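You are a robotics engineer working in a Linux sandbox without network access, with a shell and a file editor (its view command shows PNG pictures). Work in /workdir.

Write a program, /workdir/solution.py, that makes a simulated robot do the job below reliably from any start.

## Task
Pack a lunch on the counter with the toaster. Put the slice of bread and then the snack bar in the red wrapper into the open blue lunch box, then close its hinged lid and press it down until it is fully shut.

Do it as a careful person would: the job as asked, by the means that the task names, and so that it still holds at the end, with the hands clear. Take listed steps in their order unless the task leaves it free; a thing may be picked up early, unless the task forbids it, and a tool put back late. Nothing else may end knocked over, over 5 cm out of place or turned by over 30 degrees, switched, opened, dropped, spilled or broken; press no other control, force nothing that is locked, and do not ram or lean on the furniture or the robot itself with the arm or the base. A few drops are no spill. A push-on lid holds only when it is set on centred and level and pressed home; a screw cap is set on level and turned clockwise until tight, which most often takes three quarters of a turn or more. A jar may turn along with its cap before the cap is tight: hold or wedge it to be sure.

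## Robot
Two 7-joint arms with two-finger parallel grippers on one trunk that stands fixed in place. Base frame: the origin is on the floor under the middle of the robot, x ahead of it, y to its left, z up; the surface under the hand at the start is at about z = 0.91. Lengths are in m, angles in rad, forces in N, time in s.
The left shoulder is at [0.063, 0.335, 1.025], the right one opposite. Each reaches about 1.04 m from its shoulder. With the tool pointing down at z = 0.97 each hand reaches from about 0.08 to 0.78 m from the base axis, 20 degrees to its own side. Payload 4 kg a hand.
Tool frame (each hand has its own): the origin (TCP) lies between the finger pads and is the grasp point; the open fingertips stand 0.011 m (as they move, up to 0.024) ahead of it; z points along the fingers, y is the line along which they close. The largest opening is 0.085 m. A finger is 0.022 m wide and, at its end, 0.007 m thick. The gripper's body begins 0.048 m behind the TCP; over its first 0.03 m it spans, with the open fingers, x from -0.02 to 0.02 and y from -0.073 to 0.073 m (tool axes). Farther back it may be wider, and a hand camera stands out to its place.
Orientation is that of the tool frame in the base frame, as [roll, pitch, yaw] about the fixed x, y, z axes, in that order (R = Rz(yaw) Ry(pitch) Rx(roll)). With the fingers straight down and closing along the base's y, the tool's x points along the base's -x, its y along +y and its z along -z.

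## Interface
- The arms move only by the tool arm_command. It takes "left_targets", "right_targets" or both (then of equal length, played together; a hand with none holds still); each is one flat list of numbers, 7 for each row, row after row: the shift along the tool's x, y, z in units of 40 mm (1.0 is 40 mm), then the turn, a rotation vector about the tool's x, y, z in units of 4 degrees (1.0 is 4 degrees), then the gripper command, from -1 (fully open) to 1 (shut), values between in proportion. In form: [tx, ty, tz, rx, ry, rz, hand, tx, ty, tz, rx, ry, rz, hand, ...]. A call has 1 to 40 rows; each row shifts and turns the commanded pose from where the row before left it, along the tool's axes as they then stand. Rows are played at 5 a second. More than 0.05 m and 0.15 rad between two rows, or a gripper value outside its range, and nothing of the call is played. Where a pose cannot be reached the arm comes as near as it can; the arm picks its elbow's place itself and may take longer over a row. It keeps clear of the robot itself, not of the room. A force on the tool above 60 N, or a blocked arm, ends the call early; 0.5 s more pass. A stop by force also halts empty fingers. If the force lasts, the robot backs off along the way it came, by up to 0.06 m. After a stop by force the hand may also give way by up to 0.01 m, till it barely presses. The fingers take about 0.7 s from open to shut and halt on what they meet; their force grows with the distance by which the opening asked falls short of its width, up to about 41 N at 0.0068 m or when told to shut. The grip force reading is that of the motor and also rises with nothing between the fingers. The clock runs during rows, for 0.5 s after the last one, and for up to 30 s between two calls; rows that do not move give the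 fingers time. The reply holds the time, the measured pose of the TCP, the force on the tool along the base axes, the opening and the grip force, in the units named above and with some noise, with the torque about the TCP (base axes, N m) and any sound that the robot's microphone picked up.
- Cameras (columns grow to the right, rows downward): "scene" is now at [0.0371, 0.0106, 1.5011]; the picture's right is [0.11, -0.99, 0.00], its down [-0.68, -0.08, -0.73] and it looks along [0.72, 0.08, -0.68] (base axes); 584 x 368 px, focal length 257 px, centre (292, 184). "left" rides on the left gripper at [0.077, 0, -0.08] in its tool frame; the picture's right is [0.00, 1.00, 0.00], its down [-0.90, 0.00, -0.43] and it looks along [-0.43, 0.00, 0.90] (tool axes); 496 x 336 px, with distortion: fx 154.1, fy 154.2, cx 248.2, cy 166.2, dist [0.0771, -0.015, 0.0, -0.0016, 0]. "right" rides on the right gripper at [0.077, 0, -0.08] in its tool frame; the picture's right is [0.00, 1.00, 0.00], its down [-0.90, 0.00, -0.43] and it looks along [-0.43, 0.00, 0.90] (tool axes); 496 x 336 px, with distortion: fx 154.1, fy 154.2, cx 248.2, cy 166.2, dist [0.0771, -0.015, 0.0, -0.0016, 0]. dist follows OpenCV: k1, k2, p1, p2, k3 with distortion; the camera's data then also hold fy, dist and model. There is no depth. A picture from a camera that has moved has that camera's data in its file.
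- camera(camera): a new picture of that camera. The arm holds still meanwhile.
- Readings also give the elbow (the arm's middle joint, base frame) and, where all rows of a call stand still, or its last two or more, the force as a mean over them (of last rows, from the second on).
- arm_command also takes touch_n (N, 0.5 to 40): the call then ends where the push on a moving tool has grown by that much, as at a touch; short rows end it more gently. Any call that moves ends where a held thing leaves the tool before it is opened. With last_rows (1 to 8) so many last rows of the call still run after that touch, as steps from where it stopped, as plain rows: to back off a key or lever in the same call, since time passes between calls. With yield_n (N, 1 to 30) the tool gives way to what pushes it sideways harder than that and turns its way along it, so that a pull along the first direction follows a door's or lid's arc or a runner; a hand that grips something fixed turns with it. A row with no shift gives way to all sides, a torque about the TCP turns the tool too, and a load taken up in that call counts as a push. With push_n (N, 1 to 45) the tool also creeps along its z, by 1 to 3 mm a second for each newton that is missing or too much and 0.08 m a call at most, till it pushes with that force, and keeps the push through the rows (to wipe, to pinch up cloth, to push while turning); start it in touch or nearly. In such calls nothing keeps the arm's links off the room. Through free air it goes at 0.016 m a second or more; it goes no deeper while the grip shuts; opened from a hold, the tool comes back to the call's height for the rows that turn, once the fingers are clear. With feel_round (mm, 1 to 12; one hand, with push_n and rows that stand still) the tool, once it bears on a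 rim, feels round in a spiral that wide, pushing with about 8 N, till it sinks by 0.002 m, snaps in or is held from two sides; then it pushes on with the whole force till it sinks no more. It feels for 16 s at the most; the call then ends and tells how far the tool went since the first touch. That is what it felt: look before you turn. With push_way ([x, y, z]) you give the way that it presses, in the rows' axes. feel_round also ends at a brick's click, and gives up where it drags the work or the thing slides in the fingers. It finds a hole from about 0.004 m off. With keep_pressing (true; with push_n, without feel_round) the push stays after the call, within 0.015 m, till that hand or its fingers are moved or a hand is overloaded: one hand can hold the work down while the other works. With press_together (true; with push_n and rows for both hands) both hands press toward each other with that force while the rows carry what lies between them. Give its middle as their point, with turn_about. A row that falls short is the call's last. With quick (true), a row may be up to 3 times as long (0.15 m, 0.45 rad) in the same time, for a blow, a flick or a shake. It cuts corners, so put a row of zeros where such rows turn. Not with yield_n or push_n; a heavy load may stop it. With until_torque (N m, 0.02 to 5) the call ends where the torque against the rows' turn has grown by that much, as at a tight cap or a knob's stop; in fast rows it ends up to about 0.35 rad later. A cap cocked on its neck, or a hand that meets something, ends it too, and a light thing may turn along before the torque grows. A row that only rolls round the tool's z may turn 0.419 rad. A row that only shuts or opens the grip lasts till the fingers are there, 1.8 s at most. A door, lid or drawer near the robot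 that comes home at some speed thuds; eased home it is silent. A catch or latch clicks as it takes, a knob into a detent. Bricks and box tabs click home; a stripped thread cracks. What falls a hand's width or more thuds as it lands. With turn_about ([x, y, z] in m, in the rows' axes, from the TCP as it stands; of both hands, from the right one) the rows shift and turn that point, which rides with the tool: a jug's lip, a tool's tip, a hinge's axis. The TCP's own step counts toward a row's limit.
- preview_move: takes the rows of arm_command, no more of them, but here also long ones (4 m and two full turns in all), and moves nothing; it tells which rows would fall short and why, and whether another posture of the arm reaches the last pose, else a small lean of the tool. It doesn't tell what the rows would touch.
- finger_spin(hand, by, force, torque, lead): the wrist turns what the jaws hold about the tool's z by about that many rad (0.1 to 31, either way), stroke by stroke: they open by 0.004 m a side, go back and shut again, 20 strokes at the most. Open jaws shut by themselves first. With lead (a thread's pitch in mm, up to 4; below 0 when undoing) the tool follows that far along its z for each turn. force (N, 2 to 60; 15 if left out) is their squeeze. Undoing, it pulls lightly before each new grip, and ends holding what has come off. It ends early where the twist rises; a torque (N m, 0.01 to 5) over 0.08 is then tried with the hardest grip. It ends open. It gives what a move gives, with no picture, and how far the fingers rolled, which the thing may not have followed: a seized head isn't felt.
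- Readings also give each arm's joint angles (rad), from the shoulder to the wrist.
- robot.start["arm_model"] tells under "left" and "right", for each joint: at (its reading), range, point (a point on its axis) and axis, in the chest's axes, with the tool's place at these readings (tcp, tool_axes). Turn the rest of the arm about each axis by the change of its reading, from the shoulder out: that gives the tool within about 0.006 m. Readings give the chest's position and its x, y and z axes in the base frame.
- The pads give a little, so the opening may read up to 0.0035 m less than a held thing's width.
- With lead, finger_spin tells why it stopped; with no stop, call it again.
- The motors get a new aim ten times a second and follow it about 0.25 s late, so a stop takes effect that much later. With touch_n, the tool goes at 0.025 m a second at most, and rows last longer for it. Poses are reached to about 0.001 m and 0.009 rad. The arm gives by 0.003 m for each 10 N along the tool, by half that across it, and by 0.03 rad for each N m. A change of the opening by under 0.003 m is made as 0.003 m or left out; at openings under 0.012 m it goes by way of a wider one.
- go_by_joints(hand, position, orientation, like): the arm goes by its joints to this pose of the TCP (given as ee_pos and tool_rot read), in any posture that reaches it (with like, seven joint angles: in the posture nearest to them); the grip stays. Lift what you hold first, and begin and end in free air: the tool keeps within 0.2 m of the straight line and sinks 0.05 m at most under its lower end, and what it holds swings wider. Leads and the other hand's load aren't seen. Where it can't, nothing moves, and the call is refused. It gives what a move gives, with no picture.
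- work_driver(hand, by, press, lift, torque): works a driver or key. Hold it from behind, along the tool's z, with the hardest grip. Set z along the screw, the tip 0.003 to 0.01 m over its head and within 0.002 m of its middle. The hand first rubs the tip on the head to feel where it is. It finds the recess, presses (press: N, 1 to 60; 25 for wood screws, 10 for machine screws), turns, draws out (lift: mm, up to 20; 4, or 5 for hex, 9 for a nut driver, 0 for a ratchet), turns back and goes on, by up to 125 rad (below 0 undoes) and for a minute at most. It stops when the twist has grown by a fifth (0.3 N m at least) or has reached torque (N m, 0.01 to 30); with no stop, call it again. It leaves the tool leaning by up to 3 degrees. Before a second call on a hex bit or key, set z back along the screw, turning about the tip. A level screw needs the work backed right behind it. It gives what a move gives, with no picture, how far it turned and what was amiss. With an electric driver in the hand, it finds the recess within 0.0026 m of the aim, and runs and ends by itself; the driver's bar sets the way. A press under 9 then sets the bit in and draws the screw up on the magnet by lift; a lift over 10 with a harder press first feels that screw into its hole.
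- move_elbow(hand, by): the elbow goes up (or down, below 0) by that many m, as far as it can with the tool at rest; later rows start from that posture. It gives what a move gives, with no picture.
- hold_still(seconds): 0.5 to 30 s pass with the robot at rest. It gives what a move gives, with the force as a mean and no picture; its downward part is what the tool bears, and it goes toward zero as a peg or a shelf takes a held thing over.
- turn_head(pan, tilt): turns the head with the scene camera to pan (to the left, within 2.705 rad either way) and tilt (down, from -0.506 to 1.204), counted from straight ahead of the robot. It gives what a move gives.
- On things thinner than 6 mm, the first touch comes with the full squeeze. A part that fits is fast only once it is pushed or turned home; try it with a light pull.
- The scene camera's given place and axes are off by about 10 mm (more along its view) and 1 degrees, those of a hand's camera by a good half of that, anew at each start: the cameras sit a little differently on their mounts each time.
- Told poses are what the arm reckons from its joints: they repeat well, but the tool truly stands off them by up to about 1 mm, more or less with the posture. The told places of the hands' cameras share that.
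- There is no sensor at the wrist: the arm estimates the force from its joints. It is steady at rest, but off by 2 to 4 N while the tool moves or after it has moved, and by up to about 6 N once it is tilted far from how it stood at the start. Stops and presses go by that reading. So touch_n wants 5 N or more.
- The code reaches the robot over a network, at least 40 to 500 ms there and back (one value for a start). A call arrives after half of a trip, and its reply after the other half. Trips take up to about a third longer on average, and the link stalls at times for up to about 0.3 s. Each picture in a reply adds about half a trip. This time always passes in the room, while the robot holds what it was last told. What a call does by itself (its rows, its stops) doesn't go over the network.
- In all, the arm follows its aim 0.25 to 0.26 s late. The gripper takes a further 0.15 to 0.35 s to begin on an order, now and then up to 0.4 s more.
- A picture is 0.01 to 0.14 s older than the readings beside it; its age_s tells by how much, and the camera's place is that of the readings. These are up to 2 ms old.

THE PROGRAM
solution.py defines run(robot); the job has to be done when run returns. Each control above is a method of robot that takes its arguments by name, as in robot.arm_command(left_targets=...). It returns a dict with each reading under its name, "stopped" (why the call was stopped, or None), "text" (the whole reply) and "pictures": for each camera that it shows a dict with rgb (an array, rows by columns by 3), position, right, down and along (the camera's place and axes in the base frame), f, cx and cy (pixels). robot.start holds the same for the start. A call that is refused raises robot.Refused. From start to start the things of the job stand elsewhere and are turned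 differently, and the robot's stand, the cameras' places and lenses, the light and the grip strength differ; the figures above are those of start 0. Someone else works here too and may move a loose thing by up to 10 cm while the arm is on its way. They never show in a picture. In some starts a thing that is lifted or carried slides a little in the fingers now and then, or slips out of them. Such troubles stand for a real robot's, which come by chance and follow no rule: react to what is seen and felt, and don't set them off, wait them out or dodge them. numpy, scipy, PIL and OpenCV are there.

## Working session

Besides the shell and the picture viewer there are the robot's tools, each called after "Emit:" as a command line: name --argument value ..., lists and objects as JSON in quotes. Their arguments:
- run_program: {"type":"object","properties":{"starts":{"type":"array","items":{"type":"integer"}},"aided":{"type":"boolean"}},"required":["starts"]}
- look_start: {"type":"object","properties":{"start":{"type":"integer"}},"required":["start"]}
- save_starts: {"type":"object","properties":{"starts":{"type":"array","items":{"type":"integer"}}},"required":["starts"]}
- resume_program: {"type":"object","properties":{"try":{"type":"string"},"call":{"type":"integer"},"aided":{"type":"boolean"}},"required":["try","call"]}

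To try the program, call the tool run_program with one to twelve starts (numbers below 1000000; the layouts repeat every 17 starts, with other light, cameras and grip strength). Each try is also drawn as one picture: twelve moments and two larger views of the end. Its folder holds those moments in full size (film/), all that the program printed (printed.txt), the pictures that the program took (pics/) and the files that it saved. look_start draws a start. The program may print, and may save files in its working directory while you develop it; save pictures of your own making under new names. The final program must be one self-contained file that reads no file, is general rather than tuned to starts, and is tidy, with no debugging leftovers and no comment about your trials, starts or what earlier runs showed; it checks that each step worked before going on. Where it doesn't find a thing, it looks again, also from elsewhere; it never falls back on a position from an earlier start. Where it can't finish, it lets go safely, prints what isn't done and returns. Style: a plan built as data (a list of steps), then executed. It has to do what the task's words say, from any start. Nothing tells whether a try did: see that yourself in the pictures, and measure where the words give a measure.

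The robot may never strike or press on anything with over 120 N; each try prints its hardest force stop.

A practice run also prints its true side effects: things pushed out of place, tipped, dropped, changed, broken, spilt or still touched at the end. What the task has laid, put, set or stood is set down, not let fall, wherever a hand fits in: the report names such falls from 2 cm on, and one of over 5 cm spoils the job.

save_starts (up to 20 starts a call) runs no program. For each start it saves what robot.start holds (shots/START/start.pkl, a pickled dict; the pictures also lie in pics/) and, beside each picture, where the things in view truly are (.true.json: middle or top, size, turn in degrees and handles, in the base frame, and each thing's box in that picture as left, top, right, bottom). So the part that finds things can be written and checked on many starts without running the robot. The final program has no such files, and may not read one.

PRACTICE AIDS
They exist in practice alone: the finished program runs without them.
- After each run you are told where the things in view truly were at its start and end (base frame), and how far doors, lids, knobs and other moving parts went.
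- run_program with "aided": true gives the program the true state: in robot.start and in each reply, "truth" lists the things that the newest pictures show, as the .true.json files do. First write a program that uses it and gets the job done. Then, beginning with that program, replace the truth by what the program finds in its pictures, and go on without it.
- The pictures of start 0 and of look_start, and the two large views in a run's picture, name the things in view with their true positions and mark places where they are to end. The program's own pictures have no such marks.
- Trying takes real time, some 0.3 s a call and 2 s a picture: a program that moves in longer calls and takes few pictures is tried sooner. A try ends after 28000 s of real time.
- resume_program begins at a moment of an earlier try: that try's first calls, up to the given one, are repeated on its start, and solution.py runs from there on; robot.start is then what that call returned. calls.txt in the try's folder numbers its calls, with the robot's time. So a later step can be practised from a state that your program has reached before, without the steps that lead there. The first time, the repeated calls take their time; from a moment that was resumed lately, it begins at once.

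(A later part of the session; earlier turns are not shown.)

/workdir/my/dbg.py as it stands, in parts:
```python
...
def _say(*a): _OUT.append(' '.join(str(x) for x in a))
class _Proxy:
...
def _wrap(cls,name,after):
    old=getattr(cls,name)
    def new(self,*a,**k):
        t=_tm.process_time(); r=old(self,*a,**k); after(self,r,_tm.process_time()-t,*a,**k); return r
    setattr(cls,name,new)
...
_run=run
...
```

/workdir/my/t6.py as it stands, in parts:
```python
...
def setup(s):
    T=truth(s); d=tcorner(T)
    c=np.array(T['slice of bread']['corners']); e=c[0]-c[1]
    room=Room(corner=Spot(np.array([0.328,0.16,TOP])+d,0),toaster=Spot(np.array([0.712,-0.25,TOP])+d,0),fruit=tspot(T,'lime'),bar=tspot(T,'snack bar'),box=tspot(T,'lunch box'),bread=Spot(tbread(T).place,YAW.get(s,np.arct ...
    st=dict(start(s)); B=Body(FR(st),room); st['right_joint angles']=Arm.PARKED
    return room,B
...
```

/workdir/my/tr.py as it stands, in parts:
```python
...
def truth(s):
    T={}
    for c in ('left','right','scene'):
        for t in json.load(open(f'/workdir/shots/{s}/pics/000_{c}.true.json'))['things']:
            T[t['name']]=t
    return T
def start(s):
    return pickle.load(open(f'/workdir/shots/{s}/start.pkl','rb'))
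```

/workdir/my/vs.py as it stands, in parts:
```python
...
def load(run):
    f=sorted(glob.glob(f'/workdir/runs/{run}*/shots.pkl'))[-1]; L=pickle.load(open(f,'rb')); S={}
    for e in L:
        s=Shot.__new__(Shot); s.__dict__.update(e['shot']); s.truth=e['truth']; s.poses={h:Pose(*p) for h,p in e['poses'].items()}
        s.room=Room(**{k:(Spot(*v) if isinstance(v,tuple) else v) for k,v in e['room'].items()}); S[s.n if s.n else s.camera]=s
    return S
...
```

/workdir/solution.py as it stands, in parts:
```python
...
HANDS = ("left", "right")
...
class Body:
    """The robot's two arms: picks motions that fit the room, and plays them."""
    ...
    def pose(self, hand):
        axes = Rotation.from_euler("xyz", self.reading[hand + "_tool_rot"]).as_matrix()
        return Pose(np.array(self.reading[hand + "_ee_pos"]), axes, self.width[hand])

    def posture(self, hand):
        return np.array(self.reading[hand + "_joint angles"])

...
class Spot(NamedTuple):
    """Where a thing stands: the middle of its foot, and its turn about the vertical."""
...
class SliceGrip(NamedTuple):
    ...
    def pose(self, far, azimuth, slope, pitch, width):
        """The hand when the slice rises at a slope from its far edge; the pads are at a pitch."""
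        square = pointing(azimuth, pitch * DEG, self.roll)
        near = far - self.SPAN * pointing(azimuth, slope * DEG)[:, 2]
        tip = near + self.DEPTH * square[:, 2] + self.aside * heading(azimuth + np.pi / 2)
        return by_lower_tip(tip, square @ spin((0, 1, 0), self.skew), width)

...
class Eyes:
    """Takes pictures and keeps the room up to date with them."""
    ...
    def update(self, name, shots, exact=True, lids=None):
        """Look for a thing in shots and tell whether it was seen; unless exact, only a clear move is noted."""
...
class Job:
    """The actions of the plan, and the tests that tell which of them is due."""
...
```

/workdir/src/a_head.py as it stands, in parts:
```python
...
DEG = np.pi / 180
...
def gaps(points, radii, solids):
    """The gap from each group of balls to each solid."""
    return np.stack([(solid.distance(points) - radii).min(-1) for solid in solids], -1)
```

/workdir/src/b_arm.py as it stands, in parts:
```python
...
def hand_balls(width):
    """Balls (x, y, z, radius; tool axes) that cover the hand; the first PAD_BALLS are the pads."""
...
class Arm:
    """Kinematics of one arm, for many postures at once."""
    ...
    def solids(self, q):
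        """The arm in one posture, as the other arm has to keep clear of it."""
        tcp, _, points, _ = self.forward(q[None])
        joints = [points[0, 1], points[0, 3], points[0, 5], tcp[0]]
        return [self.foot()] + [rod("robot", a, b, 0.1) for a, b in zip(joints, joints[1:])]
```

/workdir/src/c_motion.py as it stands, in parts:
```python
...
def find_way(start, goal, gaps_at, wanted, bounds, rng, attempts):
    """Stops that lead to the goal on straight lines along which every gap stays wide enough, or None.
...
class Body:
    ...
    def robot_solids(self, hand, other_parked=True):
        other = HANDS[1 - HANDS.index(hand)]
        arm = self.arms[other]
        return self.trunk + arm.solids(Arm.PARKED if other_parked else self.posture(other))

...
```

```bash
cd /workdir/my; cat dbg.py build.sh t6.py why.py ed.py vs.py; ls /workdir/runs | tail -20
```

```text
# ---- development only
import pickle as _pk, time as _tm
_LOG=[]; _T={}; _OUT=[]
_NAMES={'box':'lunch box','bread':'slice of bread','bar':'snack bar','fruit':'lime'}
def _say(*a): _OUT.append(' '.join(str(x) for x in a))
class _Proxy:
    def __init__(s,r): s.r=r; s.start=r.start; s.Refused=r.Refused; s.clock=0; s.n=0; s.q={}; s.arms={h:Arm(r.start,h) for h in HANDS}; s.note(r.start)
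    def note(s,rep):
        s.clock=rep.get('clock',s.clock)
        for t in rep.get('truth') or []:
            o=_T.get(t['name']); _T[t['name']]=t
    def __getattr__(s,k):
        def f(**kw):
            s.n+=1; t0=s.clock
            try: rep=getattr(s.r,k)(**kw)
            except s.Refused as e: _say(f'  #{s.n} REFUSED {k} {e}',np.round(s.q.get(kw.get('hand'),[]),2),np.round(kw.get('like',[]),2)); raise
            s.note(rep)
            if k=='go_by_joints':
                q=np.array(rep[kw['hand']+'_joint angles'])
                if s.arms[kw['hand']].apart(q,np.array(kw['like']))>0.03: _say(f'  #{s.n} joints {kw["hand"][0]} {s.clock-t0:.1f}s from',np.round(s.q.get(kw['hand'],[]),2),'like',np.round(kw['like'],2),'got',np.round(q,2))
            if k!='camera': s.q={h:rep[h+'_joint angles'] for h in HANDS}
            heard=[l for l in rep['text'].split('\n') if 'heard' in l]
            if rep.get('stopped') or heard: _say(f'  #{s.n} t{s.clock:.0f} {k} stop={rep.get("stopped")} {heard}')
            if 'push_n' in kw or 'touch_n' in kw:
                h='left' if 'left_targets' in kw else 'right'
                _say(f'  #{s.n}',{a:b for a,b in kw.items() if a.endswith('_n')},np.round(rep[h+'_ee_pos'],4),np.round(rep[h+'_wrist_force'],1))
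            return rep
        return f
def _wrap(cls,name,after):
    old=getattr(cls,name)
    def new(self,*a,**k):
        t=_tm.process_time(); r=old(self,*a,**k); after(self,r,_tm.process_time()-t,*a,**k); return r
    setattr(cls,name,new)
def _shot(e,r,dt,*a,**k):
    r.n=e.robot.n; _LOG.append(dict(shot={k:v for k,v in r.__dict__.items()},truth=dict(_T),room={k:(tuple(v) if isinstance(v,Spot) else v) for k,v in e.room.__dict__.items()},poses={h:tuple(e.body.pose(h)) for h in HANDS}))
def _err(name,sp):
    t=_T.get(_NAMES[name])
    if not t or sp is None: return np.round(sp.place,3) if sp else ''
    d=(sp.place-t['centre'])[:2]*1000
    return f"err({d[0]:.0f},{d[1]:.0f}"+(f",{wrap(sp.yaw-t['yaw']*DEG,np.pi)/DEG:.0f}d" if 'yaw' in t and name!='fruit' else f' yaw{sp.yaw/DEG:.0f}')+')'
def _match(e,m,dt,name,shots,lids):
    _say(f'    see {name} {[getattr(s,"n",0) for s in shots][-2:]} o{m.overlap:.2f} v{m.in_view:.2f} {_err(name,m.spot)}'+(f' lid{m.lid/DEG:.0f}' if len(lids)>1 and m.lid is not None else ''),f'{dt:.0f}s' if dt>3 else '')
def _insist(b,m,dt,ms,purpose,**k):
    z=m.start.axes[:,2]
    if 'look' not in purpose: _say(f'  plan {purpose}: {m.hand[0]} c{m.cost:.1f} az{np.arctan2(z[1],z[0])/DEG:.0f} p{-np.arcsin(z[2])/DEG:.0f}',np.round(m.start.place,3),np.round(m.grip,2) if isinstance(m.grip,SliceGrip) else '',f'{dt:.0f}s')
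_wrap(Eyes,'shot',_shot); _wrap(Eyes,'match',_match); _wrap(Body,'insist',_insist)
_run=run
def _act(step):
    def act(job):
        _say(f'#{job.eyes.robot.n} t{job.eyes.robot.clock:.0f} {step.what}')
        try: step.act(job)
        except Setback as e: _say('  SETBACK',e); raise
        finally:
            _say('   truth',*[f"{k}{_T[v]['centre']}{_T[v].get('yaw','')}/{_T[v].get('tilt',_T[v].get('top_z'))}".replace(' ','') for k,v in _NAMES.items() if v in _T and k!='fruit'],'lid',_T.get('lunch box lid',{}).get('now'))
    return step._replace(act=act)
PLAN[:]=[_act(s) for s in PLAN]
def run(robot):
    try: _run(_Proxy(robot))
    finally:
        open('trace.txt','w').write('\n'.join(_OUT)+'\n'); _pk.dump(_LOG,open('shots.pkl','wb'))
_wrap(Body,'back_off',lambda b,r,dt,h:None)
_osend=Body.send
def _send(b,h,poses,**o):
    r=_osend(b,h,poses,**o)
    if 'push_n' in o: _say('    lowest',round(b.lowest(h),4),'axes z',np.round(b.pose(h).axes[2],2))
    if len(poses)==6 and poses[-1].width==BAR_GRIP: _say('    width',r[h+'_width'],r[h+'_grasp_force'])
    return r
Body.send=_send

_ofollow=Body.follow
def _follow(b,h,*legs,**o):
    for leg in legs:
        try: _ofollow(b,h,leg,**o)
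        finally:
            g=b.carrying.grip if b.carrying else None; p=b.pose(h); t=_T.get('slice of bread')
            if t and 'corners' in t and p.width<0.066 and abs(p.axes[2,0])<0.5 and abs(p.axes[2,1])>0.25 and leg.name in('lift','close','clear','carry','lower','flatten','draw'):
                c=(np.array(t['corners'])-p.place)@p.axes*1000; c=c[np.argsort(c[:,2])]
                _say(f'      {leg.name} #{b.robot.n} slice',*[np.int32(np.round(x)) for x in c],'w',b.reading[h+'_width'],b.reading[h+'_grasp_force'])
            if g is not None and b.room.held=='bar' and 'snack bar' in _T:
                _say(f'      {leg.name} #{b.robot.n} bar off',np.round(((np.array(_T['snack bar']['centre'])-p.place)@p.axes-g.place-g.axes[:,2]*0.0105)*1000),_T['snack bar']['tilt'])
Body.follow=_follow

_osurvey=Eyes.survey
def _survey(e):
    _osurvey(e); b=e.body; b.jaws('right',0.018); _say('    empty',b.jaws('right',SLICE_GRIP),b.reading['right_grasp_force'],b.jaws('right',SLICE_GRIP)); b.jaws('right',OPEN)
Eyes.survey=_survey
#!/bin/sh
cd /workdir; cat src/[a-y]_*.py > solution.py; [ "$1" = dev ] && cat my/dbg.py >> solution.py; python3 -c "exec(open('solution.py').read())" && python3 -m pyflakes solution.py 2>/dev/null; wc -l solution.py
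from dv import *
from tr import truth,start
YAW={0:-13,3:0,7:146,8:-171,9:-24,11:82}
class FR:
    def __init__(s,st): s.start=st
def setup(s):
    T=truth(s); d=tcorner(T)
    c=np.array(T['slice of bread']['corners']); e=c[0]-c[1]
    room=Room(corner=Spot(np.array([0.328,0.16,TOP])+d,0),toaster=Spot(np.array([0.712,-0.25,TOP])+d,0),fruit=tspot(T,'lime'),bar=tspot(T,'snack bar'),box=tspot(T,'lunch box'),bread=Spot(tbread(T).place,YAW.get(s,np.arctan2(e[1],e[0])/DEG)*DEG))
    st=dict(start(s)); B=Body(FR(st),room); st['right_joint angles']=Arm.PARKED
    return room,B
def desc(m,B):
    if m is None: return 'NONE'
    z=m.start.axes[:,2]
    return f"{m.hand[0]} c{m.cost:.2f} az{np.arctan2(z[1],z[0])/DEG:.0f} p{-np.arcsin(z[2])/DEG:.0f}"+(f" sk{m.grip.skew/DEG:.0f} r{m.grip.roll/DEG:.0f} a{m.grip.aside*1000:.0f} P{-np.arcsin(m.part('lower')[0].goals[0].axes[2,2])/DEG:.0f}" if isinstance(m.grip,SliceGrip) else '')+(f" n{len(m.part('carry')[0].goals)}" if m.part('carry') else '')
if __name__=='__main__':
  for s in map(int,sys.argv[1:]) if len(sys.argv)>1 else range(17):
    room,B=setup(s); out=[]; t=time.time()
    for y in (-0.07,-0.12):
        g=Spot(room.corner.at((0.0565-OVERHANG,y,0)),room.bread.yaw-wrap(room.bread.yaw,np.pi))
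        out.append('drag '+desc(B.choose(edge_drags(room.bread,g,0.0025)),B)); b0=room.bread; room.bread=g
        out.append('scoop '+desc(B.choose(scoops(room,g)),B)); room.bread=b0
    t1=time.time()-t; room.bread=None
    goals=[(abs(y)*10+abs(a),Spot(room.box.at((0,y,0.017)),room.box.yaw+a)) for y in (-0.01,-0.025) for a in (0,0.25,-0.25)]
    out.append('bar '+desc(B.choose(bar_picks(room,goals)),B)); t2=time.time()-t; room.bar=None
    out.append('look '+desc(B.choose(lookouts(room,room.box.at(rounded(0.09,0.055,0.01,0.016)),0.17)),B))
    out.append('lid '+desc(B.choose(lid_pushes(room)),B)); room.lid=0.045
    out.append('press '+desc(B.choose(lid_presses(room)),B))
    print(s,' | '.join(out),f'{t1:.0f} {t2:.0f} {time.time()-t:.0f}s',flush=True)
from t6 import *
def clearance(p,r,solids): return np.min([so.distance(p) for so in solids],0)-r
Arm.link_gap=lambda a,q,s:a.link_gaps(q,s).min(1)
def why(B,motion):
    room=B.room.solids(); arm=B.arms[motion.hand]
    keys=[motion.start]+[g for l in motion.legs for g in l.goals]
    sp=arm.spare_reach(np.array([p.place for p in keys]),np.array([p.axes for p in keys]))
    if sp.min()<=0:
        names=['start']+[l.name for l in motion.legs for g in l.goals]
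        return f'reach {names[sp.argmin()]} {sp.min()*1000:.0f}'
    robot=B.robot_solids(motion.hand)+[arm.foot()]
    pose=motion.start; least=(1,'')
    for leg in motion.legs or [Leg('stay',[motion.start])]:
        way=[pose]+(leg.goals if leg.roams else interpolate(pose,leg.goals,0.02)); pose=way[-1]
        places,axes=np.array([p.place for p in way]),np.array([p.axes for p in way])
        solids=(leg.solids or room)+robot
        hand=np.array([hand_balls(p.width) for p in way])
        for s in solids:
            for nm,balls in (('pad',hand[:,:PAD_BALLS]),('hand',hand[:,PAD_BALLS:]),('load',leg.load)):
                if balls is None or (nm!='hand' and s.name in leg.touches): continue
                P=places[:,None]+balls[...,:3]@axes.transpose(0,2,1)
                g=clearance(P,balls[...,3],[s])
                if nm=='load' and not leg.roams:
                    g=g+max(0,0.006-clearance(P,balls[...,3],[x for x in solids if x.name not in leg.touches])[0].min())
                i=np.unravel_index(g[1:].argmin(),g[1:].shape)[1]
                part=nm if nm!='hand' else 'link' if i<20 else 'body' if i<24 else 'cam'
                least=min(least,(g[1:].min(),f'{leg.name}:{part}~{s.name} {g[1:].min()*1000:.0f}'))
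        if least[0]<0.003: return least[1]
    motion=B.with_detours(motion,room)
    if not np.isfinite(motion.cost): return 'no detour'
    poses=[motion.start]; names=['start']
    for leg in motion.legs:
        w=interpolate(poses[-1],leg.goals,0.02); poses+=w; names+=[leg.name]*len(w)
    now=B.posture(motion.hand)
    firsts=arm.postures(motion.start,now,B.rng)
    if not len(firsts): return 'no posture'
    track,alive=[firsts],np.arange(len(firsts))
    for pose,n in zip(poses,names):
        before=track[-1][alive]; q,e=arm.solve(before,pose,3); track.append(track[-1].copy()); track[-1][alive]=q
        alive=alive[(e<0.002)&(arm.margin(q)>0.1)&(np.abs(q-before).max(1)<0.4)]
        if not len(alive): return f'joints {n}'
    track=np.array(track)[:,alive]
    solids=room+B.robot_solids(motion.hand)
    gap=arm.link_gap(track[::2].reshape(-1,7),solids).reshape(-1,len(alive)).min(0)
    if gap.max()<0.01:
        k=gap.argmax(); gs=[(arm.link_gap(track[:,k],[s]).min(),s.name) for s in solids]
        return f'arm~{min(gs)[1]} {min(gs)[0]*1000:.0f}'
    return 'OK '+least[1]
def tally(B,ms,n=12,hand=None):
    ws=[(m.hand[0],why(B,m)) for m in ms if hand in (None,m.hand)]
    r=Counter(h+' '+(w.rsplit(' ',1)[0] if w[-1].isdigit() and not w.startswith('OK') else w) for h,w in ws)
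    return r.most_common(n)
def sub(f,a,b):
    f='/workdir/src/'+f; s=open(f).read(); assert s.count(a)==1,(f,a,s.count(a)); open(f,'w').write(s.replace(a,b))
def between(f,a,b,new):
    f='/workdir/src/'+f; s=open(f).read(); i=s.index(a); j=s.index(b,i) if b else len(s); open(f,'w').write(s[:i]+new+s[j:])
from dv import *
def load(run):
    f=sorted(glob.glob(f'/workdir/runs/{run}*/shots.pkl'))[-1]; L=pickle.load(open(f,'rb')); S={}
    for e in L:
        s=Shot.__new__(Shot); s.__dict__.update(e['shot']); s.truth=e['truth']; s.poses={h:Pose(*p) for h,p in e['poses'].items()}
        s.room=Room(**{k:(Spot(*v) if isinstance(v,tuple) else v) for k,v in e['room'].items()}); S[s.n if s.n else s.camera]=s
    return S
def draw(s,shapes=True):
    im=s.rgb.copy(); r=s.room
    if hasattr(s,'clear'): cv2.drawContours(im,cv2.findContours(1-s.clear,cv2.RETR_LIST,cv2.CHAIN_APPROX_SIMPLE)[0],-1,(255,255,0),1)
    parts=[]
    if shapes and hasattr(s,'clear'):
        if r.box: parts+=box_shape(r.box,r.lid)
        if r.bread and r.held!='bread': parts+=[r.bread.at(c) for c in CRUMB]
        if r.bar and r.held!='bar': parts+=[r.bar.at(BAR)]
        for p in parts: cv2.drawContours(im,outlines(s.silhouette([p])),-1,(0,255,0),1)
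    cv2.putText(im,str(s.n),(4,16),0,0.6,(255,0,255),2)
    return im
if __name__=='__main__':
    S=load(sys.argv[1]); show([draw(S[int(n)]) for n in sys.argv[2:]],3)
020_start4
020_start5
020_start6
021_start10
021_start11
021_start3
021_start7
021_start8
021_start9
022_start3
023_start3
024_start3
025_start3
026_start3
027_start10
027_start11
027_start3
027_start7
027_start8
027_start9
```

```bash
cd /workdir/runs; cat 027_start8/trace.txt; echo; cat 027_start10/trace.txt | head -40; ls 027_start8 027_start8/film
```

```text
#0 t0 look over the counter
    see box [24, 28] o0.96 v1.00 err(1,2,1d) 
    see bread [24, 28] o0.95 v1.00 err(1,-0 yaw-171) 
    see bar [24, 28] o0.94 v1.00 err(2,-1,0d) 
    empty 0.0079 0.2 0.0079
   truth box[0.631,0.107,0.931]43.0/0 bread[0.35,0.164,0.917]/0.923 bar[0.391,-0.266,0.921]-174.0/0 lid 105.0
#32 t72 slide the bread to the counter's edge
  plan slide the bread to the edge: r c0.8 az-171 p90 [0.351 0.164 1.013]  0s
    see box [47, 48] o0.97 v0.31 err(8,0,1d) 
    see bar [47, 48] o0.00 v0.00  
    see bread [47] o0.95 v0.75 err(2,-2 yaw-171) 
    see bread [50] o0.95 v0.50 err(-0,-2 yaw-171) 
  #51 {'touch_n': 8} [0.3514 0.162  0.9434] [2.1 0.6 3.5]
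    see box [54, 55] o0.99 v0.38 err(7,-3,0d) 
    see bar [54, 55] o0.83 v1.00 err(1,-1,-2d) 
    see bread [54] o0.90 v0.71 err(-2,-1 yaw-179) 
   truth box[0.631,0.107,0.931]43.0/0 bread[0.296,0.079,0.915]/0.923 bar[0.391,-0.266,0.921]-174.0/0 lid 105.0
#55 t122 take the bread
  plan take the bread: r c2.9 az-9 p45 [0.227 0.079 0.955] [1.57 0.12 0.  ] 4s
    see box [64, 65] o0.93 v1.00 err(1,1,0d) 
    see bar [64, 65] o0.40 v1.00 err(335,627,36d) 
    see bread [64] o0.66 v0.75 err(8,87 yaw157) 
    see bread [71] o0.91 v1.00 err(0,1 yaw-180) 
  plan take the bread: r c2.7 az-10 p45 [0.23  0.082 0.955] [1.57 0.12 0.  ] 5s
    see box [78, 79] o0.93 v1.00 err(2,1,0d) 
    see bar [78, 79] o0.40 v1.00 err(335,627,36d) 
    see bread [78] o0.67 v0.75 err(6,83 yaw155) 
      lift #81 slice [-51  38   2] [52 37  8] [-52  -1  81] [37 -1 92] w 0.0653 0.2
      close #82 slice [-48  10   6] [52 13 18] [-52 -31  89] [ 36 -32  99] w 0.0031 10.6
      clear #83 slice [-51  14   9] [53 16 20] [-54  30  92] [ 39  34 101] w 0.0024 10.5
   truth box[0.631,0.107,0.931]43.0/0 bread[0.336,0.081,0.966]/1.021 bar[0.391,-0.266,0.921]-174.0/0 lid 105.0
#84 t187 lay the bread in the box
    see bar [85, 86] o0.38 v0.97 err(335,625,14d) 
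    see box [85, 86] o0.92 v1.00 err(5,2,-0d) 
      carry #87 slice [-52  13  10] [54 15 20] [-54  37  90] [38 42 98] w 0.0024 10.6
    see bar [88, 89] o0.82 v1.00 err(-1,-1,1d) 
    see box [88, 89] o0.96 v0.88 err(5,-1,4d) 
      lower #90 slice [-53   8  11] [53 10 16] [-53 -21  91] [ 38 -18 102] w 0.0024 10.6
    see bar [91, 92] o0.82 v1.00 err(-0,-1,1d) 
    see box [91, 92] o0.97 v0.75 err(-1,-2,1d) 
      flatten #94 slice [-48  21   7] [52 22 21] [-49 -63  53] [ 40 -65  63] w 0.0449 0.3
      draw #95 slice [-51   4  23] [45  9 36] [-52 -82  71] [ 38 -86  75] w 0.0449 0.1
    see box [102] o0.98 v1.00 err(-1,-0,-0d) 
    see bread [102] o0.93 v1.00 err(1,-2 yaw-136) 
   truth box[0.631,0.107,0.932]43.0/0 bread[0.652,0.126,0.921]/0.927 bar[0.391,-0.266,0.921]-174.0/0 lid 105.0
#103 t220 take the snack bar
  plan take the bar: r c2.6 az6 p75 [ 0.378 -0.268  1.018]  5s
    see box [112, 113] o0.92 v1.00 err(5,2,3d) 
    see bar [112] o0.95 v1.00 err(1,-1,0d) 
    see bar [115] o0.94 v1.00 err(1,-0,-0d) 
  #116 {'touch_n': 10} [ 0.3875 -0.2666  0.9383] [1.5 2.2 1.3]
    width 0.0336 20.0
      lift #118 bar off [-1. -1.  1.] 1
   truth box[0.631,0.107,0.932]43.0/0 bread[0.652,0.126,0.921]/0.927 bar[0.391,-0.266,0.955]-174.0/1 lid 105.0
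#119 t261 set the snack bar in the box
    see box [120, 121] o0.92 v1.00 err(5,2,3d) 
      carry #122 bar off [-2. -0. -0.] 0
    see box [123, 124] o0.92 v0.75 err(-1,-0,-0d) 
      lower #125 bar off [-2. -1. -0.] 0
    see box [126, 127] o0.87 v0.75 err(-0,-1,0d) 
  #128 {'touch_n': 6} [0.6465 0.1119 0.9566] [2.5 1.8 1.3]
    see box [149] o0.96 v1.00 err(2,2,-0d) 
    see bar [149] o0.90 v1.00 err(1,-2,0d) 
   truth box[0.597,0.106,0.931]37.0/0 bread[0.62,0.123,0.92]/0.927 bar[0.614,0.112,0.936]-143.0/3 lid 105.0
#150 t333 fold the lid down
  plan push the lid over: l c0.6 az-8 p45 [0.478 0.249 1.115]  1s
    see box [156, 157] o0.96 v1.00 err(5,2,2d) 
    see box [168, 169] o0.96 v1.00 err(6,-1,1d) lid-2 
   truth box[0.597,0.106,0.931]37.0/0 bread[0.62,0.122,0.92]/0.927 bar[0.614,0.111,0.936]-143.0/3 lid 2.6
#169 t363 press the lid shut
  plan press the lid: l c1.0 az-90 p66 [0.633 0.109 1.09 ]  1s
    see box [174, 175] o0.95 v1.00 err(2,-0,-0d) 
  #177 t380 arm_command stop=None ['heard: click']
  #177 {'push_n': 14} [0.633  0.074  1.0101] [-0.1  1.  13.8]
    lowest 0.9828 axes z [ 0.41 -0.01 -0.91]
  #178 t381 arm_command stop=stopped in row 4 (left hand): the held thing left the tool; the commanded pose is now the measured one []
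   truth box[0.595,0.107,0.931]36.0/0 bread[0.618,0.124,0.92]/0.927 bar[0.612,0.113,0.936]-144.0/3 lid -0.0
#179 t383 take the hands away
    see box [183] o0.97 v1.00 err(5,2,1d) lid-6 
   truth box[0.595,0.107,0.931]36.0/0 bread[0.618,0.124,0.92]/0.927 bar[0.612,0.113,0.936]-144.0/3 lid -0.0

#0 t0 look over the counter
    see box [25, 29] o0.97 v1.00 err(-0,-0,-0d) 
    see bread [25, 29] o0.96 v1.00 err(1,-1 yaw-5) 
    see bar [25, 29] o0.94 v1.00 err(1,-2,0d) 
    empty 0.0073 0.1 0.0073
   truth box[0.637,0.087,0.931]112.0/0 bread[0.457,0.063,0.917]/0.923 bar[0.34,-0.083,0.921]-156.0/0 lid 105.0
#33 t77 slide the bread to the counter's edge
  SETBACK there is no clear way to slide the bread to the edge
   truth box[0.637,0.087,0.931]112.0/0 bread[0.457,0.063,0.917]/0.923 bar[0.34,-0.083,0.921]-156.0/0 lid 105.0
#33 t77 slide the bread to the counter's edge
  SETBACK there is no clear way to slide the bread to the edge
   truth box[0.637,0.087,0.931]112.0/0 bread[0.457,0.063,0.917]/0.923 bar[0.34,-0.083,0.921]-156.0/0 lid 105.0
#33 t77 slide the bread to the counter's edge
  SETBACK there is no clear way to slide the bread to the edge
   truth box[0.637,0.087,0.931]112.0/0 bread[0.457,0.063,0.917]/0.923 bar[0.34,-0.083,0.921]-156.0/0 lid 105.0
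#33 t77 slide the bread to the counter's edge
  SETBACK there is no clear way to slide the bread to the edge
   truth box[0.637,0.087,0.931]112.0/0 bread[0.457,0.063,0.917]/0.923 bar[0.34,-0.083,0.921]-156.0/0 lid 105.0
#33 t77 slide the bread to the counter's edge
  SETBACK there is no clear way to slide the bread to the edge
   truth box[0.637,0.087,0.931]112.0/0 bread[0.457,0.063,0.917]/0.923 bar[0.34,-0.083,0.921]-156.0/0 lid 105.0
#33 t77 slide the bread to the counter's edge
  SETBACK there is no clear way to slide the bread to the edge
   truth box[0.637,0.087,0.931]112.0/0 bread[0.457,0.063,0.917]/0.923 bar[0.34,-0.083,0.921]-156.0/0 lid 105.0
#33 t77 slide the bread to the counter's edge
  SETBACK there is no clear way to slide the bread to the edge
   truth box[0.637,0.087,0.931]112.0/0 bread[0.457,0.063,0.917]/0.923 bar[0.34,-0.083,0.921]-156.0/0 lid 105.0
#33 t77 slide the bread to the counter's edge
  SETBACK there is no clear way to slide the bread to the edge
   truth box[0.637,0.087,0.931]112.0/0 bread[0.457,0.063,0.917]/0.923 bar[0.34,-0.083,0.921]-156.0/0 lid 105.0
#33 t77 slide the bread to the counter's edge
  SETBACK there is no clear way to slide the bread to the edge
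   truth box[0.637,0.087,0.931]112.0/0 bread[0.457,0.063,0.917]/0.923 bar[0.34,-0.083,0.921]-156.0/0 lid 105.0
#33 t77 slide the bread to the counter's edge
  SETBACK there is no clear way to slide the bread to the edge
   truth box[0.637,0.087,0.931]112.0/0 bread[0.457,0.063,0.917]/0.923 bar[0.34,-0.083,0.921]-156.0/0 lid 105.0
027_start8:
calls.txt
film
film.png
pics
printed.txt
shots.pkl
solution.py
trace.txt

027_start8/film:
00_0s.png
01_24s.png
02_67s.png
03_95s.png
04_120s.png
05_146s.png
06_186s.png
07_210s.png
08_252s.png
09_291s.png
10_363s.png
11_391s.png
```

```bash
cd /workdir/runs; sed -n 120,152p 027_start8/calls.txt | cut -c1-200; cd ../my; cat > z8.py <<'E'
from vs import *
S=load('027_start8')
for n in S:
    if isinstance(n,int) and 120<n<152:
        s=S[n]; print(n,s.camera,s.truth['lunch box']['centre'],s.truth['lunch box']['yaw'],np.round(s.poses['right'].place,3),np.round(s.poses['left'].place,3))
E
python3 z8.py
```

```text
120 260.8 s camera
121 261.0 s camera
122 269.6 s arm_command
123 269.8 s camera
124 270.0 s camera
125 271.6 s arm_command
126 271.8 s camera
127 272.0 s camera
128 273.9 s arm_command
129 276.0 s arm_command
130 277.9 s arm_command
131 291.0 s arm_command
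132 303.8 s arm_command
133 305.9 s go_by_joints
134 307.2 s go_by_joints
135 308.6 s go_by_joints
136 310.0 s go_by_joints
137 311.4 s go_by_joints
138 312.9 s go_by_joints
139 314.3 s go_by_joints
140 315.8 s go_by_joints
141 317.4 s go_by_joints
142 318.8 s go_by_joints
143 320.2 s go_by_joints
144 321.7 s go_by_joints
145 325.1 s go_by_joints
146 327.2 s go_by_joints
147 330.4 s go_by_joints
148 333.2 s go_by_joints
149 333.3 s camera
150 333.6 s camera
151 336.6 s go_by_joints
152 338.6 s go_by_joints
121 scene [0.631, 0.107, 0.932] 43.0 [ 0.388 -0.267  0.974] [0.193 0.725 1.161]
123 right [0.631, 0.107, 0.932] 43.0 [0.648 0.111 1.008] [0.193 0.725 1.161]
124 scene [0.631, 0.107, 0.932] 43.0 [0.648 0.111 1.008] [0.193 0.725 1.161]
126 right [0.631, 0.107, 0.932] 43.0 [0.647 0.112 0.97 ] [0.193 0.725 1.161]
127 scene [0.631, 0.107, 0.932] 43.0 [0.647 0.112 0.97 ] [0.193 0.725 1.161]
149 left [0.597, 0.106, 0.931] 37.0 [ 0.192 -0.725  1.161] [0.65  0.151 1.082]
150 scene [0.597, 0.106, 0.931] 37.0 [ 0.192 -0.725  1.161] [0.65  0.151 1.082]
```

View /workdir/runs/027_start8/film.png

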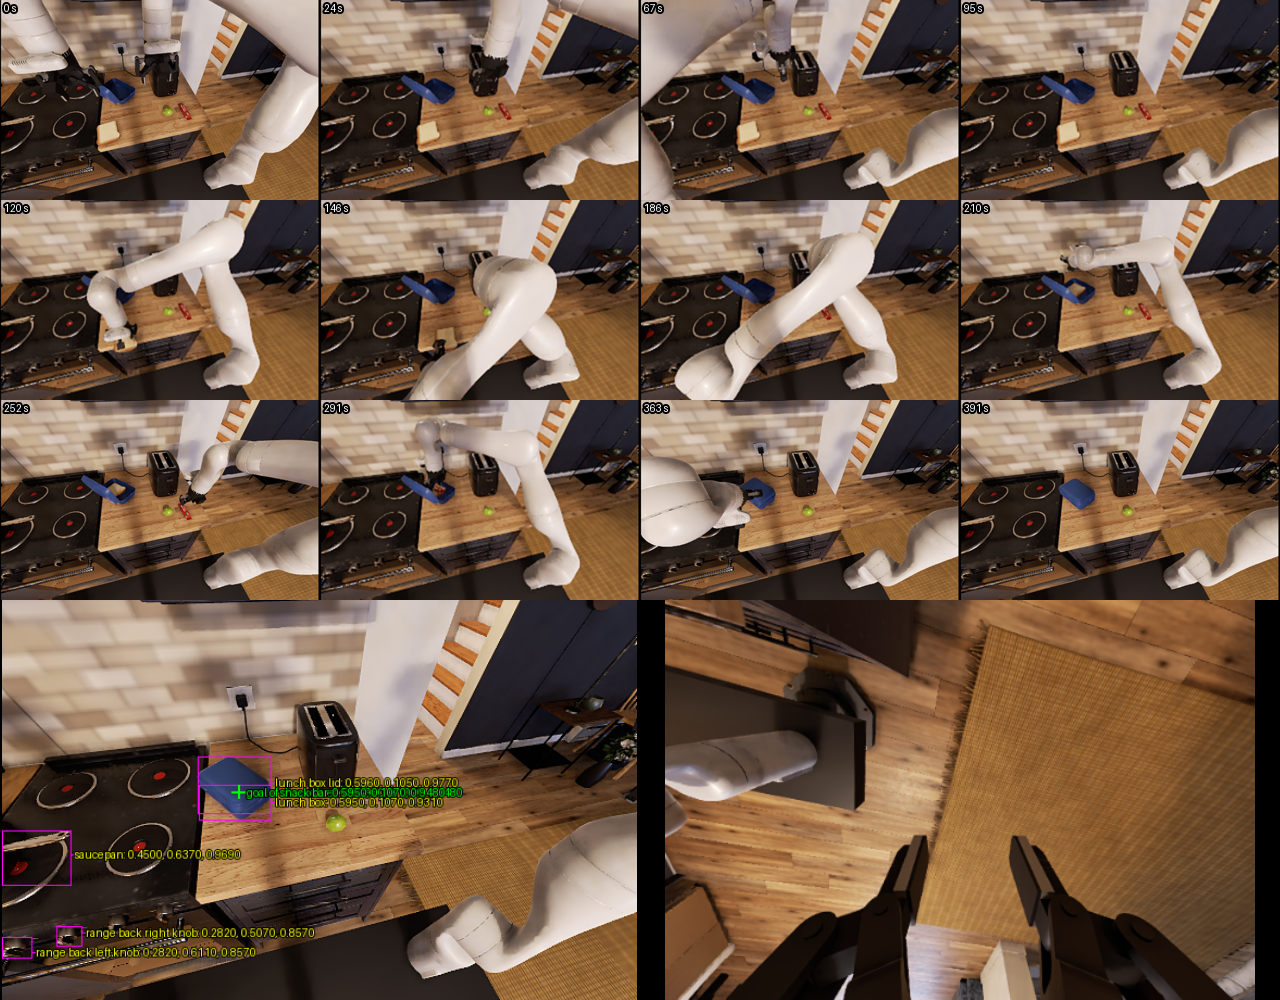

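```bash
cd /workdir/my; cat x1.py; cat dv.py; cat tr.py | head -30; cat /workdir/runs/027_start8/printed.txt
```

```text
# resume experiment: scoop step by step with pictures
import pickle,sys
from vs import *
S=load('022_start3'); s=S[64]; r=s.room
st=pickle.load(open('/workdir/shots/3/start.pkl','rb'))
b=find_bread(S[63],r.corner).spot
os.system('./build.sh dev')
src=open('/workdir/solution.py').read()
src+=f'''
def run(robot):
    from numpy import array
    robot.start['arm_model']={st['arm_model']!r}
    robot.start['pictures']={{'scene':{{'position':{list(map(float,st['pictures']['scene']['position']))}}}}}
    room=Room(corner=Spot(array({r.corner.place.tolist()}),0),box=Spot(array({r.box.place.tolist()}),{r.box.yaw}),bread=Spot(array({b.place.tolist()}),{b.yaw}))
    P=_Proxy(robot); B=Body(P,room); h='right'; B.width[h]=0.065
    def tell(tag):
        t=_T['slice of bread']; p=B.pose(h); c=(np.array(t['corners'])-p.place)@p.axes*1000; c=c[np.argsort(c[:,2])]
        print(tag,*[np.int32(np.round(x)) for x in c],t['centre'],t['top_z'],B.reading[h+'_width'],B.reading[h+'_grasp_force'],(B.reading['stopped'] or '')[:40])
    near,az=edgewise(room.bread,room.corner); grip=SliceGrip(90*DEG,0,0); far=near+grip.SPAN*heading(az); normal,_,ahead=pointing(az,45*DEG).T
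    def at(slope,w,deeper): return grip.pose(far,az,slope,45,w).shifted(deeper*ahead)
    def go(*g,step=0.01): 
        for i in range(3):
            if not B.send(h,interpolate(B.pose(h),g,step))['stopped']: break
            tell('  stop'); g=g[-1:]
    D0,D1,SL,W={sys.argv[1]}
    under=at(0,0.065,D0).shifted(-0.008*normal)
    go(under.shifted(-0.05*ahead)); go(under); tell('enter')
    sl=np.linspace(0,SL,13)[1:]; dd=np.linspace(D0,D1,13)[1:]
    for i in range(0,12,4): go(*[at(a,0.065,d) for a,d in zip(sl[i:i+4],dd[i:i+4])]); tell('lift')
    go(*[at(SL,w,D1) for w in (*np.linspace(0.059,0.018,8),*[W]*4)]); tell('close'); P.camera(camera=h)
    go(at(SL,W,D1).shifted(0.07*UP+0.04*heading(az))); tell('clear'); P.camera(camera=h)
    p=B.pose(h)
    for k in range(3):
        go(p.shifted(np.array([0,-0.06,0.03])),p,step=0.02); tell('shake')
'''
open('/workdir/solution.py','w').write(src)
import sys, pickle, glob, time, os
sys.path.insert(0,'/workdir/my')
_src='/workdir/src/'
for _f in sorted(glob.glob(_src+'[a-y]_*.py')):
    exec(compile(open(_f).read(),_f,'exec'))
np.set_printoptions(precision=4, suppress=True, linewidth=170)
def logs(pat='*'):
    return sorted(glob.glob(f'/workdir/runs/{pat}/log.pkl'))
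def shots_of(f):
    L=pickle.load(open(f,'rb')); S=[]
    for e in L:
        s=Shot(e['cam'],e['pic']); s.pose=Pose(*e['poses'][e['cam']]) if e['cam']!='scene' else None; s.tag=e['tag']; s.truth=e['truth']; S.append(s)
    return S
def show(ims,cols,scale=1,f='/workdir/my/z.png'):
    ims=[cv2.cvtColor(i,cv2.COLOR_GRAY2RGB) if i.ndim==2 else i for i in ims]
    h=max(i.shape[0] for i in ims); w=max(i.shape[1] for i in ims)
    ims=[np.pad(i,((0,h-i.shape[0]),(0,w-i.shape[1]),(0,0))) for i in ims]
    while len(ims)%cols: ims.append(ims[0]*0)
    im=np.vstack([np.hstack(ims[i:i+cols]) for i in range(0,len(ims),cols)])
    if scale!=1: im=cv2.resize(im,None,fx=scale,fy=scale,interpolation=cv2.INTER_CUBIC if scale>1 else cv2.INTER_AREA)
    cv2.imwrite(f,im[...,::-1])

def calibrated(f):
    S=shots_of(f); c=f.replace('log.pkl','mount.pkl')
    if not os.path.exists(c): pickle.dump(calibrate([s for s in S if s.tag in('start','s','parked')],(0.55,-0.1))[0],open(c,'wb'))
    M=pickle.load(open(c,'rb'))
    for s in S:
        s.correct(M[s.camera])
        if s.pose: s.blank_fingers(s.pose)
    return S
def tspot(T,n):
    return Spot(np.array([*T[n]['centre'][:2],TOP]),T[n].get('yaw',0)*DEG)
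def tbread(T):
    t=T['slice of bread']; return Spot(np.array([*t['centre'][:2],TOP]),0)
def tcorner(T):
    k=T['toaster browning dial']['centre']; return np.array([k[0]-0.571,k[1]+0.28,0]).round(2)
def err(m,T,n,per=2*np.pi):
    sp=getattr(m,'spot',m)
    if sp is None: return '-'
    t=tspot(T,n); d=(sp.place-t.place)*1000
    if n=='slice of bread': d=d@sp.axes
    if n=='lunch box': d=d@t.axes
    return f"({d[0]:.1f} {d[1]:.1f} {wrap(sp.yaw-t.yaw,per)/DEG:.1f}d"+(f" o{m.overlap:.2f} v{m.in_view:.2f})" if hasattr(m,'spot') else ')')
import json, pickle, numpy as np
def truth(s):
    T={}
    for c in ('left','right','scene'):
        for t in json.load(open(f'/workdir/shots/{s}/pics/000_{c}.true.json'))['things']:
            T[t['name']]=t
    return T
def start(s):
    return pickle.load(open(f'/workdir/shots/{s}/start.pkl','rb'))
Done: the bread and the snack bar are in the lunch box, and its lid is shut.
```

```bash
cd /workdir/my; cat > rs.py <<'E'
# resume harness: python3 rs.py RUN SHOT 'code using job, body, room, P' -> solution.py
import pickle,sys
from vs import *
run_,n,code=sys.argv[1],int(sys.argv[2]),sys.argv[3]
S=load(run_); s=S[n]; r=s.room
st=pickle.load(open(f"/workdir/shots/{int(run_.split('start')[1])%17}/start.pkl",'rb'))
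mounts={}
for k,x in S.items():
    if isinstance(k,int) and k>32: mounts[x.camera]=np.r_[x.told_axes.T@(x.place-x.told_place),Rotation.from_matrix(x.told_axes.T@x.axes).as_rotvec()].tolist()
for c in HANDS: mounts.setdefault(c,[0]*6)
os.system('./build.sh dev')
src=open('/workdir/solution.py').read()
sp=lambda v: f'Spot(array({v.place.tolist()}),{float(v.yaw)})' if isinstance(v,Spot) else repr(v if not isinstance(v,np.floating) else float(v))
src+=f'''
def run(robot):
    from numpy import array
    robot.start['arm_model']={st['arm_model']!r}
    robot.start['pictures']={{'scene':robot.camera(camera='scene')['pictures']['scene']}}
    P=_Proxy(robot); job=Job(P); body,room,eyes=job.body,job.room,job.eyes
    room.__dict__.update({', '.join(f'{k}={sp(v)}' for k,v in r.__dict__.items())})
    eyes.mounts={{k:array(v) for k,v in {mounts!r}.items()}}
    def rest():
        global Job
        J=Job; Job=lambda robot: job
        _run(P); Job=J
    try:
        exec({code!r},globals(),locals())
    finally:
        open('trace.txt','w').write('\\n'.join(_OUT)+'\\n'); _pk.dump(_LOG,open('shots.pkl','wb'))
'''
open('/workdir/solution.py','w').write(src)
E
python3 - <<'E'
s=open('/workdir/my/dbg.py').read()
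s=s.replace("_wrap(Body,'back_off',lambda b,r,dt,h:None)","""_oback=Body.back_off
def _back(b,h):
    p=b.pose(h); n=b.robot.n; _oback(b,h)
    if b.robot.n>n: _say(f'  #{b.robot.n} back_off {h[0]}',np.round(p.place,3),np.round(b.pose(h).place-p.place,3))
Body.back_off=_back""")
s=s.replace("poses={h:tuple(e.body.pose(h)) for h in HANDS}))","poses={h:tuple(e.body.pose(h)) for h in HANDS},q={h:e.body.posture(h) for h in HANDS}))")
i=s.index("_osurvey=Eyes.survey"); s=s[:i]
open('/workdir/my/dbg.py','w').write(s)
E
python3 rs.py 027_start8 127 "
room.held=None; room.bar=Spot(np.array([0.647,0.112,0.926]),43*DEG)
print(body.posture('right').tolist(), body.pose('right'))
for i in range(2):
    body.back_off('right'); P.camera(camera='scene'); print(body.pose('right').place,_T['lunch box']['centre'],_T['lunch box']['yaw'])
"
```

```text
1846 solution.py
```

Emit:
resume_program --try "027_start8" --call 130 --aided true

```text
start 8: the program ran to its end; ended at 283 s after 5 calls; force stops 0; side effects: none; picture: runs/028_start8/film.png
truly, at the start (base frame, m): slice of bread middle [0.35, 0.164, 0.917]; lunch box middle [0.631, 0.107, 0.931], turned 43.0 degrees; snack bar middle [0.391, -0.266, 0.921], turned -174.0 degrees; lunch box lid middle [0.554, 0.188, 1.02], turned to 105.0 degrees (shut 0.0, open 105.0); lime middle [0.4, -0.167, 0.933], turned -90.0 degrees; toaster cancel button middle [0.525, -0.17, 0.948], slid to -0.0 (shut 0.0, open 0.002); toaster browning dial middle [0.521, -0.23, 0.948], turned to 100.0 degrees (shut 0.0, open 250.0); toaster lever middle [0.631, -0.2, 1.036], slid to -0.0 (shut 0.0, open 0.076); toaster middle [0.662, -0.2, 1.005], turned -90.0 degrees; range oven dial middle [0.282, 0.3, 0.857],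 turned to 0.0 degrees (shut 0.0, open 260.0); range front right knob middle [0.282, 0.404, 0.857], turned to 180.0 degrees (shut 180.0, open 0.0)
truly, at the end (base frame, m): slice of bread middle [0.625, 0.123, 0.92]; lunch box middle [0.602, 0.106, 0.931], turned 38.0 degrees; snack bar middle [0.619, 0.112, 0.936], turned -142.0 degrees; lunch box lid middle [0.533, 0.194, 1.02], turned to 105.0 degrees (shut 0.0, open 105.0); toaster cancel button middle [0.525, -0.17, 0.948], slid to -0.0 (shut 0.0, open 0.002); lime middle [0.4, -0.167, 0.933], turned -90.0 degrees; saucepan lid middle [0.45, 0.721, 1.035], turned -90.0 degrees; top stove counter drawer middle [0.524, -0.09, 0.778], slid to 0.0 (shut 0.0, open 0.475); toaster lever middle [0.631, -0.2, 1.036], slid to -0.0 (shut 0.0, open 0.076); range front left knob middle [0.282, 0.715, 0.857], turned to 180.0 degrees (shut 180.0, open 0.0); toaster browning dial middle [0.521, -0.23, 0.948], turned to 100.0 degrees (shut 0.0, open 250.0); toaster middle [0.662, -0.2, 1.005], turned -90.0 degrees; saucepan middle [0.45, 0.637, 0.969], turned -90.0 degrees; range back left knob middle [0.282, 0.611, 0.857], turned to 180.0 degrees (shut 180.0, open 0.0); range oven dial middle [0.282, 0.3, 0.857], turned to 0.0 degrees (shut 0.0, open 260.0); toaster cord middle [0.826, -0.032, 0.937]
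truly, parts that move: lunch box lid turns from 0 (shut) to 105 (open) degrees: 105 at the start, 105 to 105 on the way, 105 at the end; toaster cancel button slides from 0 (shut) to 2 (open) mm: -0 at the start, -0 to -0 on the way, -0 at the end; toaster browning dial turns from 0 (shut) to 250 (open) degrees: 100 at the start, 100 to 100 on the way, 100 at the end; toaster lever slides from 0 (shut) to 76 (open) mm: -0 at the start, -0 to -0 on the way, -0 at the end; range oven dial turns from 0 (shut) to 260 (open) degrees: 0 at the start, 0 to 0 on the way, 0 at the end; range front right knob turns from 180 (shut) to 0 (open) degrees: 180 at the start, 180 to 180 on the way, 180 at the end; range back right knob turns from 180 (shut) to 0 (open) degrees: 180 at the start, 180 to 180 on the way, 180 at the end; range back left knob turns from 180 (shut) to 0 (open) degrees: 180 at the start, 180 to 180 on the way, 180 at the end
[0.525, 0.955, -0.492, 0.48, 0.401, 1.491, 0.0] Pose(place=array([0.639 , 0.1052, 1.0307]), axes=array([[ 0.70737719,  0.68120798,  0.18860856],
       [ 0.65767003, -0.73208833,  0.17752976],
       [ 0.25901282, -0.0015383 , -0.96587266]]), width=0.0497)
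[0.5711 0.0933 1.0316] [0.631, 0.107, 0.932] 43.0
[0.501  0.0816 1.0314] [0.602, 0.106, 0.931] 38.0
```

```bash
cd /workdir/my; cat > z8.py <<'E'
from t6 import *
from vs import load
S=load('027_start8'); room,B=setup(8); room.__dict__.update(S[127].room.__dict__); room.held=None; room.bar=Spot(np.array([0.647,0.112,0.926]),43*DEG)
q=np.array([0.525, 0.955, -0.492, 0.48, 0.401, 1.491, 0.0]); B.reading['right_joint angles']=q; B.reading['left_joint angles']=Arm.PARKED
arm=B.arms['right']; solids=room.solids()+B.robot_solids('right',False); balls=hand_balls(0.05)
g=arm.gaps(q[None],balls,solids)[0]; names=[s.name for s in solids]+['foot']+['L'+s.name for s in solids]
print([(n,round(x,3)) for n,x in zip(names,g) if x<0.06])
for seed in range(4):
    t=time.time(); st=find_way(q,Arm.PARKED,lambda q: arm.gaps(q,balls,solids),0.035,(arm.low+.15,arm.high-.15),np.random.default_rng(seed),1200); print(st and len(st),round(time.time()-t,1))
E
OMP_NUM_THREADS=1 python3 z8.py
```

```text
[('lid', np.float64(0.043)), ('Lcabinet', np.float64(0.024))]
None 9.8
None 10.6
None 10.5
5 4.8
```

```bash
cd /workdir/runs; grep -h -E "empty|close #|clear #|carry #.*slice|lower #.*slice" 027_start*/trace.txt | cut -c1-150; cd ../my; python3 rs.py 027_start8 78 "
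h='right'; body.width[h]=0.065; p=body.pose(h)
body.send(h,[p._replace(width=w) for w in np.linspace(0.059,0.018,8)])
for w in (0.013,0.012,0.011,0.0105,0.010,0.0095,0.009,0.0085,0.008,0.007):
    r=body.send(h,[p._replace(width=w)]*5); r2=P.hold_still(seconds=0.5); print(w,r[h+'_width'],r[h+'_grasp_force'],r2[h+'_width'],r2[h+'_grasp_force'],r['clock'],r['stopped'])
for w in (0.018,0.010,0.018,0.009,0.018,0.008):
    r=body.send(h,[p._replace(width=w)]*5); print(w,r[h+'_width'],r[h+'_grasp_force'],r['stopped'])
P.camera(camera=h); print(_T['slice of bread'])
"
```

```text
    empty 0.0073 0.1 0.0073
    empty 0.0083 0.0 0.0083
      close #60 slice [41 -9  7] [-47 -10  11] [-51  30  94] [47 30 98] w 0.0067 3.5
      clear #61 slice [-47  -9   9] [ 43 -11  11] [ 54 -26  94] [-55 -25  96] w 0.0064 2.8
      carry #65 slice [-47  -8   9] [ 44 -10  11] [ 55 -38  91] [-55 -40  92] w 0.0064 2.3
      lower #68 slice [42 -9  5] [-48  -7   8] [55 24 90] [-55  24  92] w 0.0064 2.9
    empty 0.0087 0.1 0.0087
      close #69 slice [-44   9   2] [44  9  4] [ 49 -27  91] [-49 -26  96] w 0.0068 2.7
      clear #70 slice [45  7  4] [-46  10   7] [-56  30  87] [53 31 89] w 0.0065 3.0
      carry #74 slice [45  5  5] [-46  10   9] [54 27 91] [-54  29  91] w 0.0065 2.4
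      lower #77 slice [45  7  3] [-47  10   8] [ 54 -31  83] [-56 -30  84] w 0.0065 2.8
    empty 0.0084 0.2 0.0084
      close #74 slice [ 52 -10  12] [-50 -11  13] [-43  34  95] [47 32 95] w 0.0029 12.2
      clear #75 slice [-51 -15  15] [ 55 -14  15] [ 48 -34  98] [-45 -32  98] w 0.0025 12.6
      carry #79 slice [-51 -15  15] [ 55 -11  15] [-44 -45  92] [ 48 -44  93] w 0.0021 12.4
      lower #82 slice [ 55 -12  17] [-51 -14  19] [ 46  25 101] [-41  24 102] w 0.0021 12.3
      lower #156 slice [90 74 72] [-2 47 88] [116 -15 117] [ 29 -37 125] w 0.0021 0.1
    empty 0.0079 0.2 0.0079
      close #82 slice [-48  10   6] [52 13 18] [-52 -31  89] [ 36 -32  99] w 0.0031 10.6
      clear #83 slice [-51  14   9] [53 16 20] [-54  30  92] [ 39  34 101] w 0.0024 10.5
      carry #87 slice [-52  13  10] [54 15 20] [-54  37  90] [38 42 98] w 0.0024 10.6
      lower #90 slice [-53   8  11] [53 10 16] [-53 -21  91] [ 38 -18 102] w 0.0024 10.6
    empty 0.0085 0.1 0.0085
      close #63 slice [ 41 -10   2] [-47 -10   4] [-53  26  89] [45 26 95] w 0.0045 7.2
      clear #64 slice [-47  -8   3] [ 43 -12   6] [ 53 -31  87] [-56 -31  88] w 0.0035 6.0
      carry #68 slice [-47  -6   3] [ 43 -12   5] [ 52 -39  84] [-56 -37  86] w 0.0032 5.9
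      lower #71 slice [-47  -8   2] [ 44 -11   7] [53 18 88] [-58  17  88] w 0.0032 5.3
1846 solution.py
```

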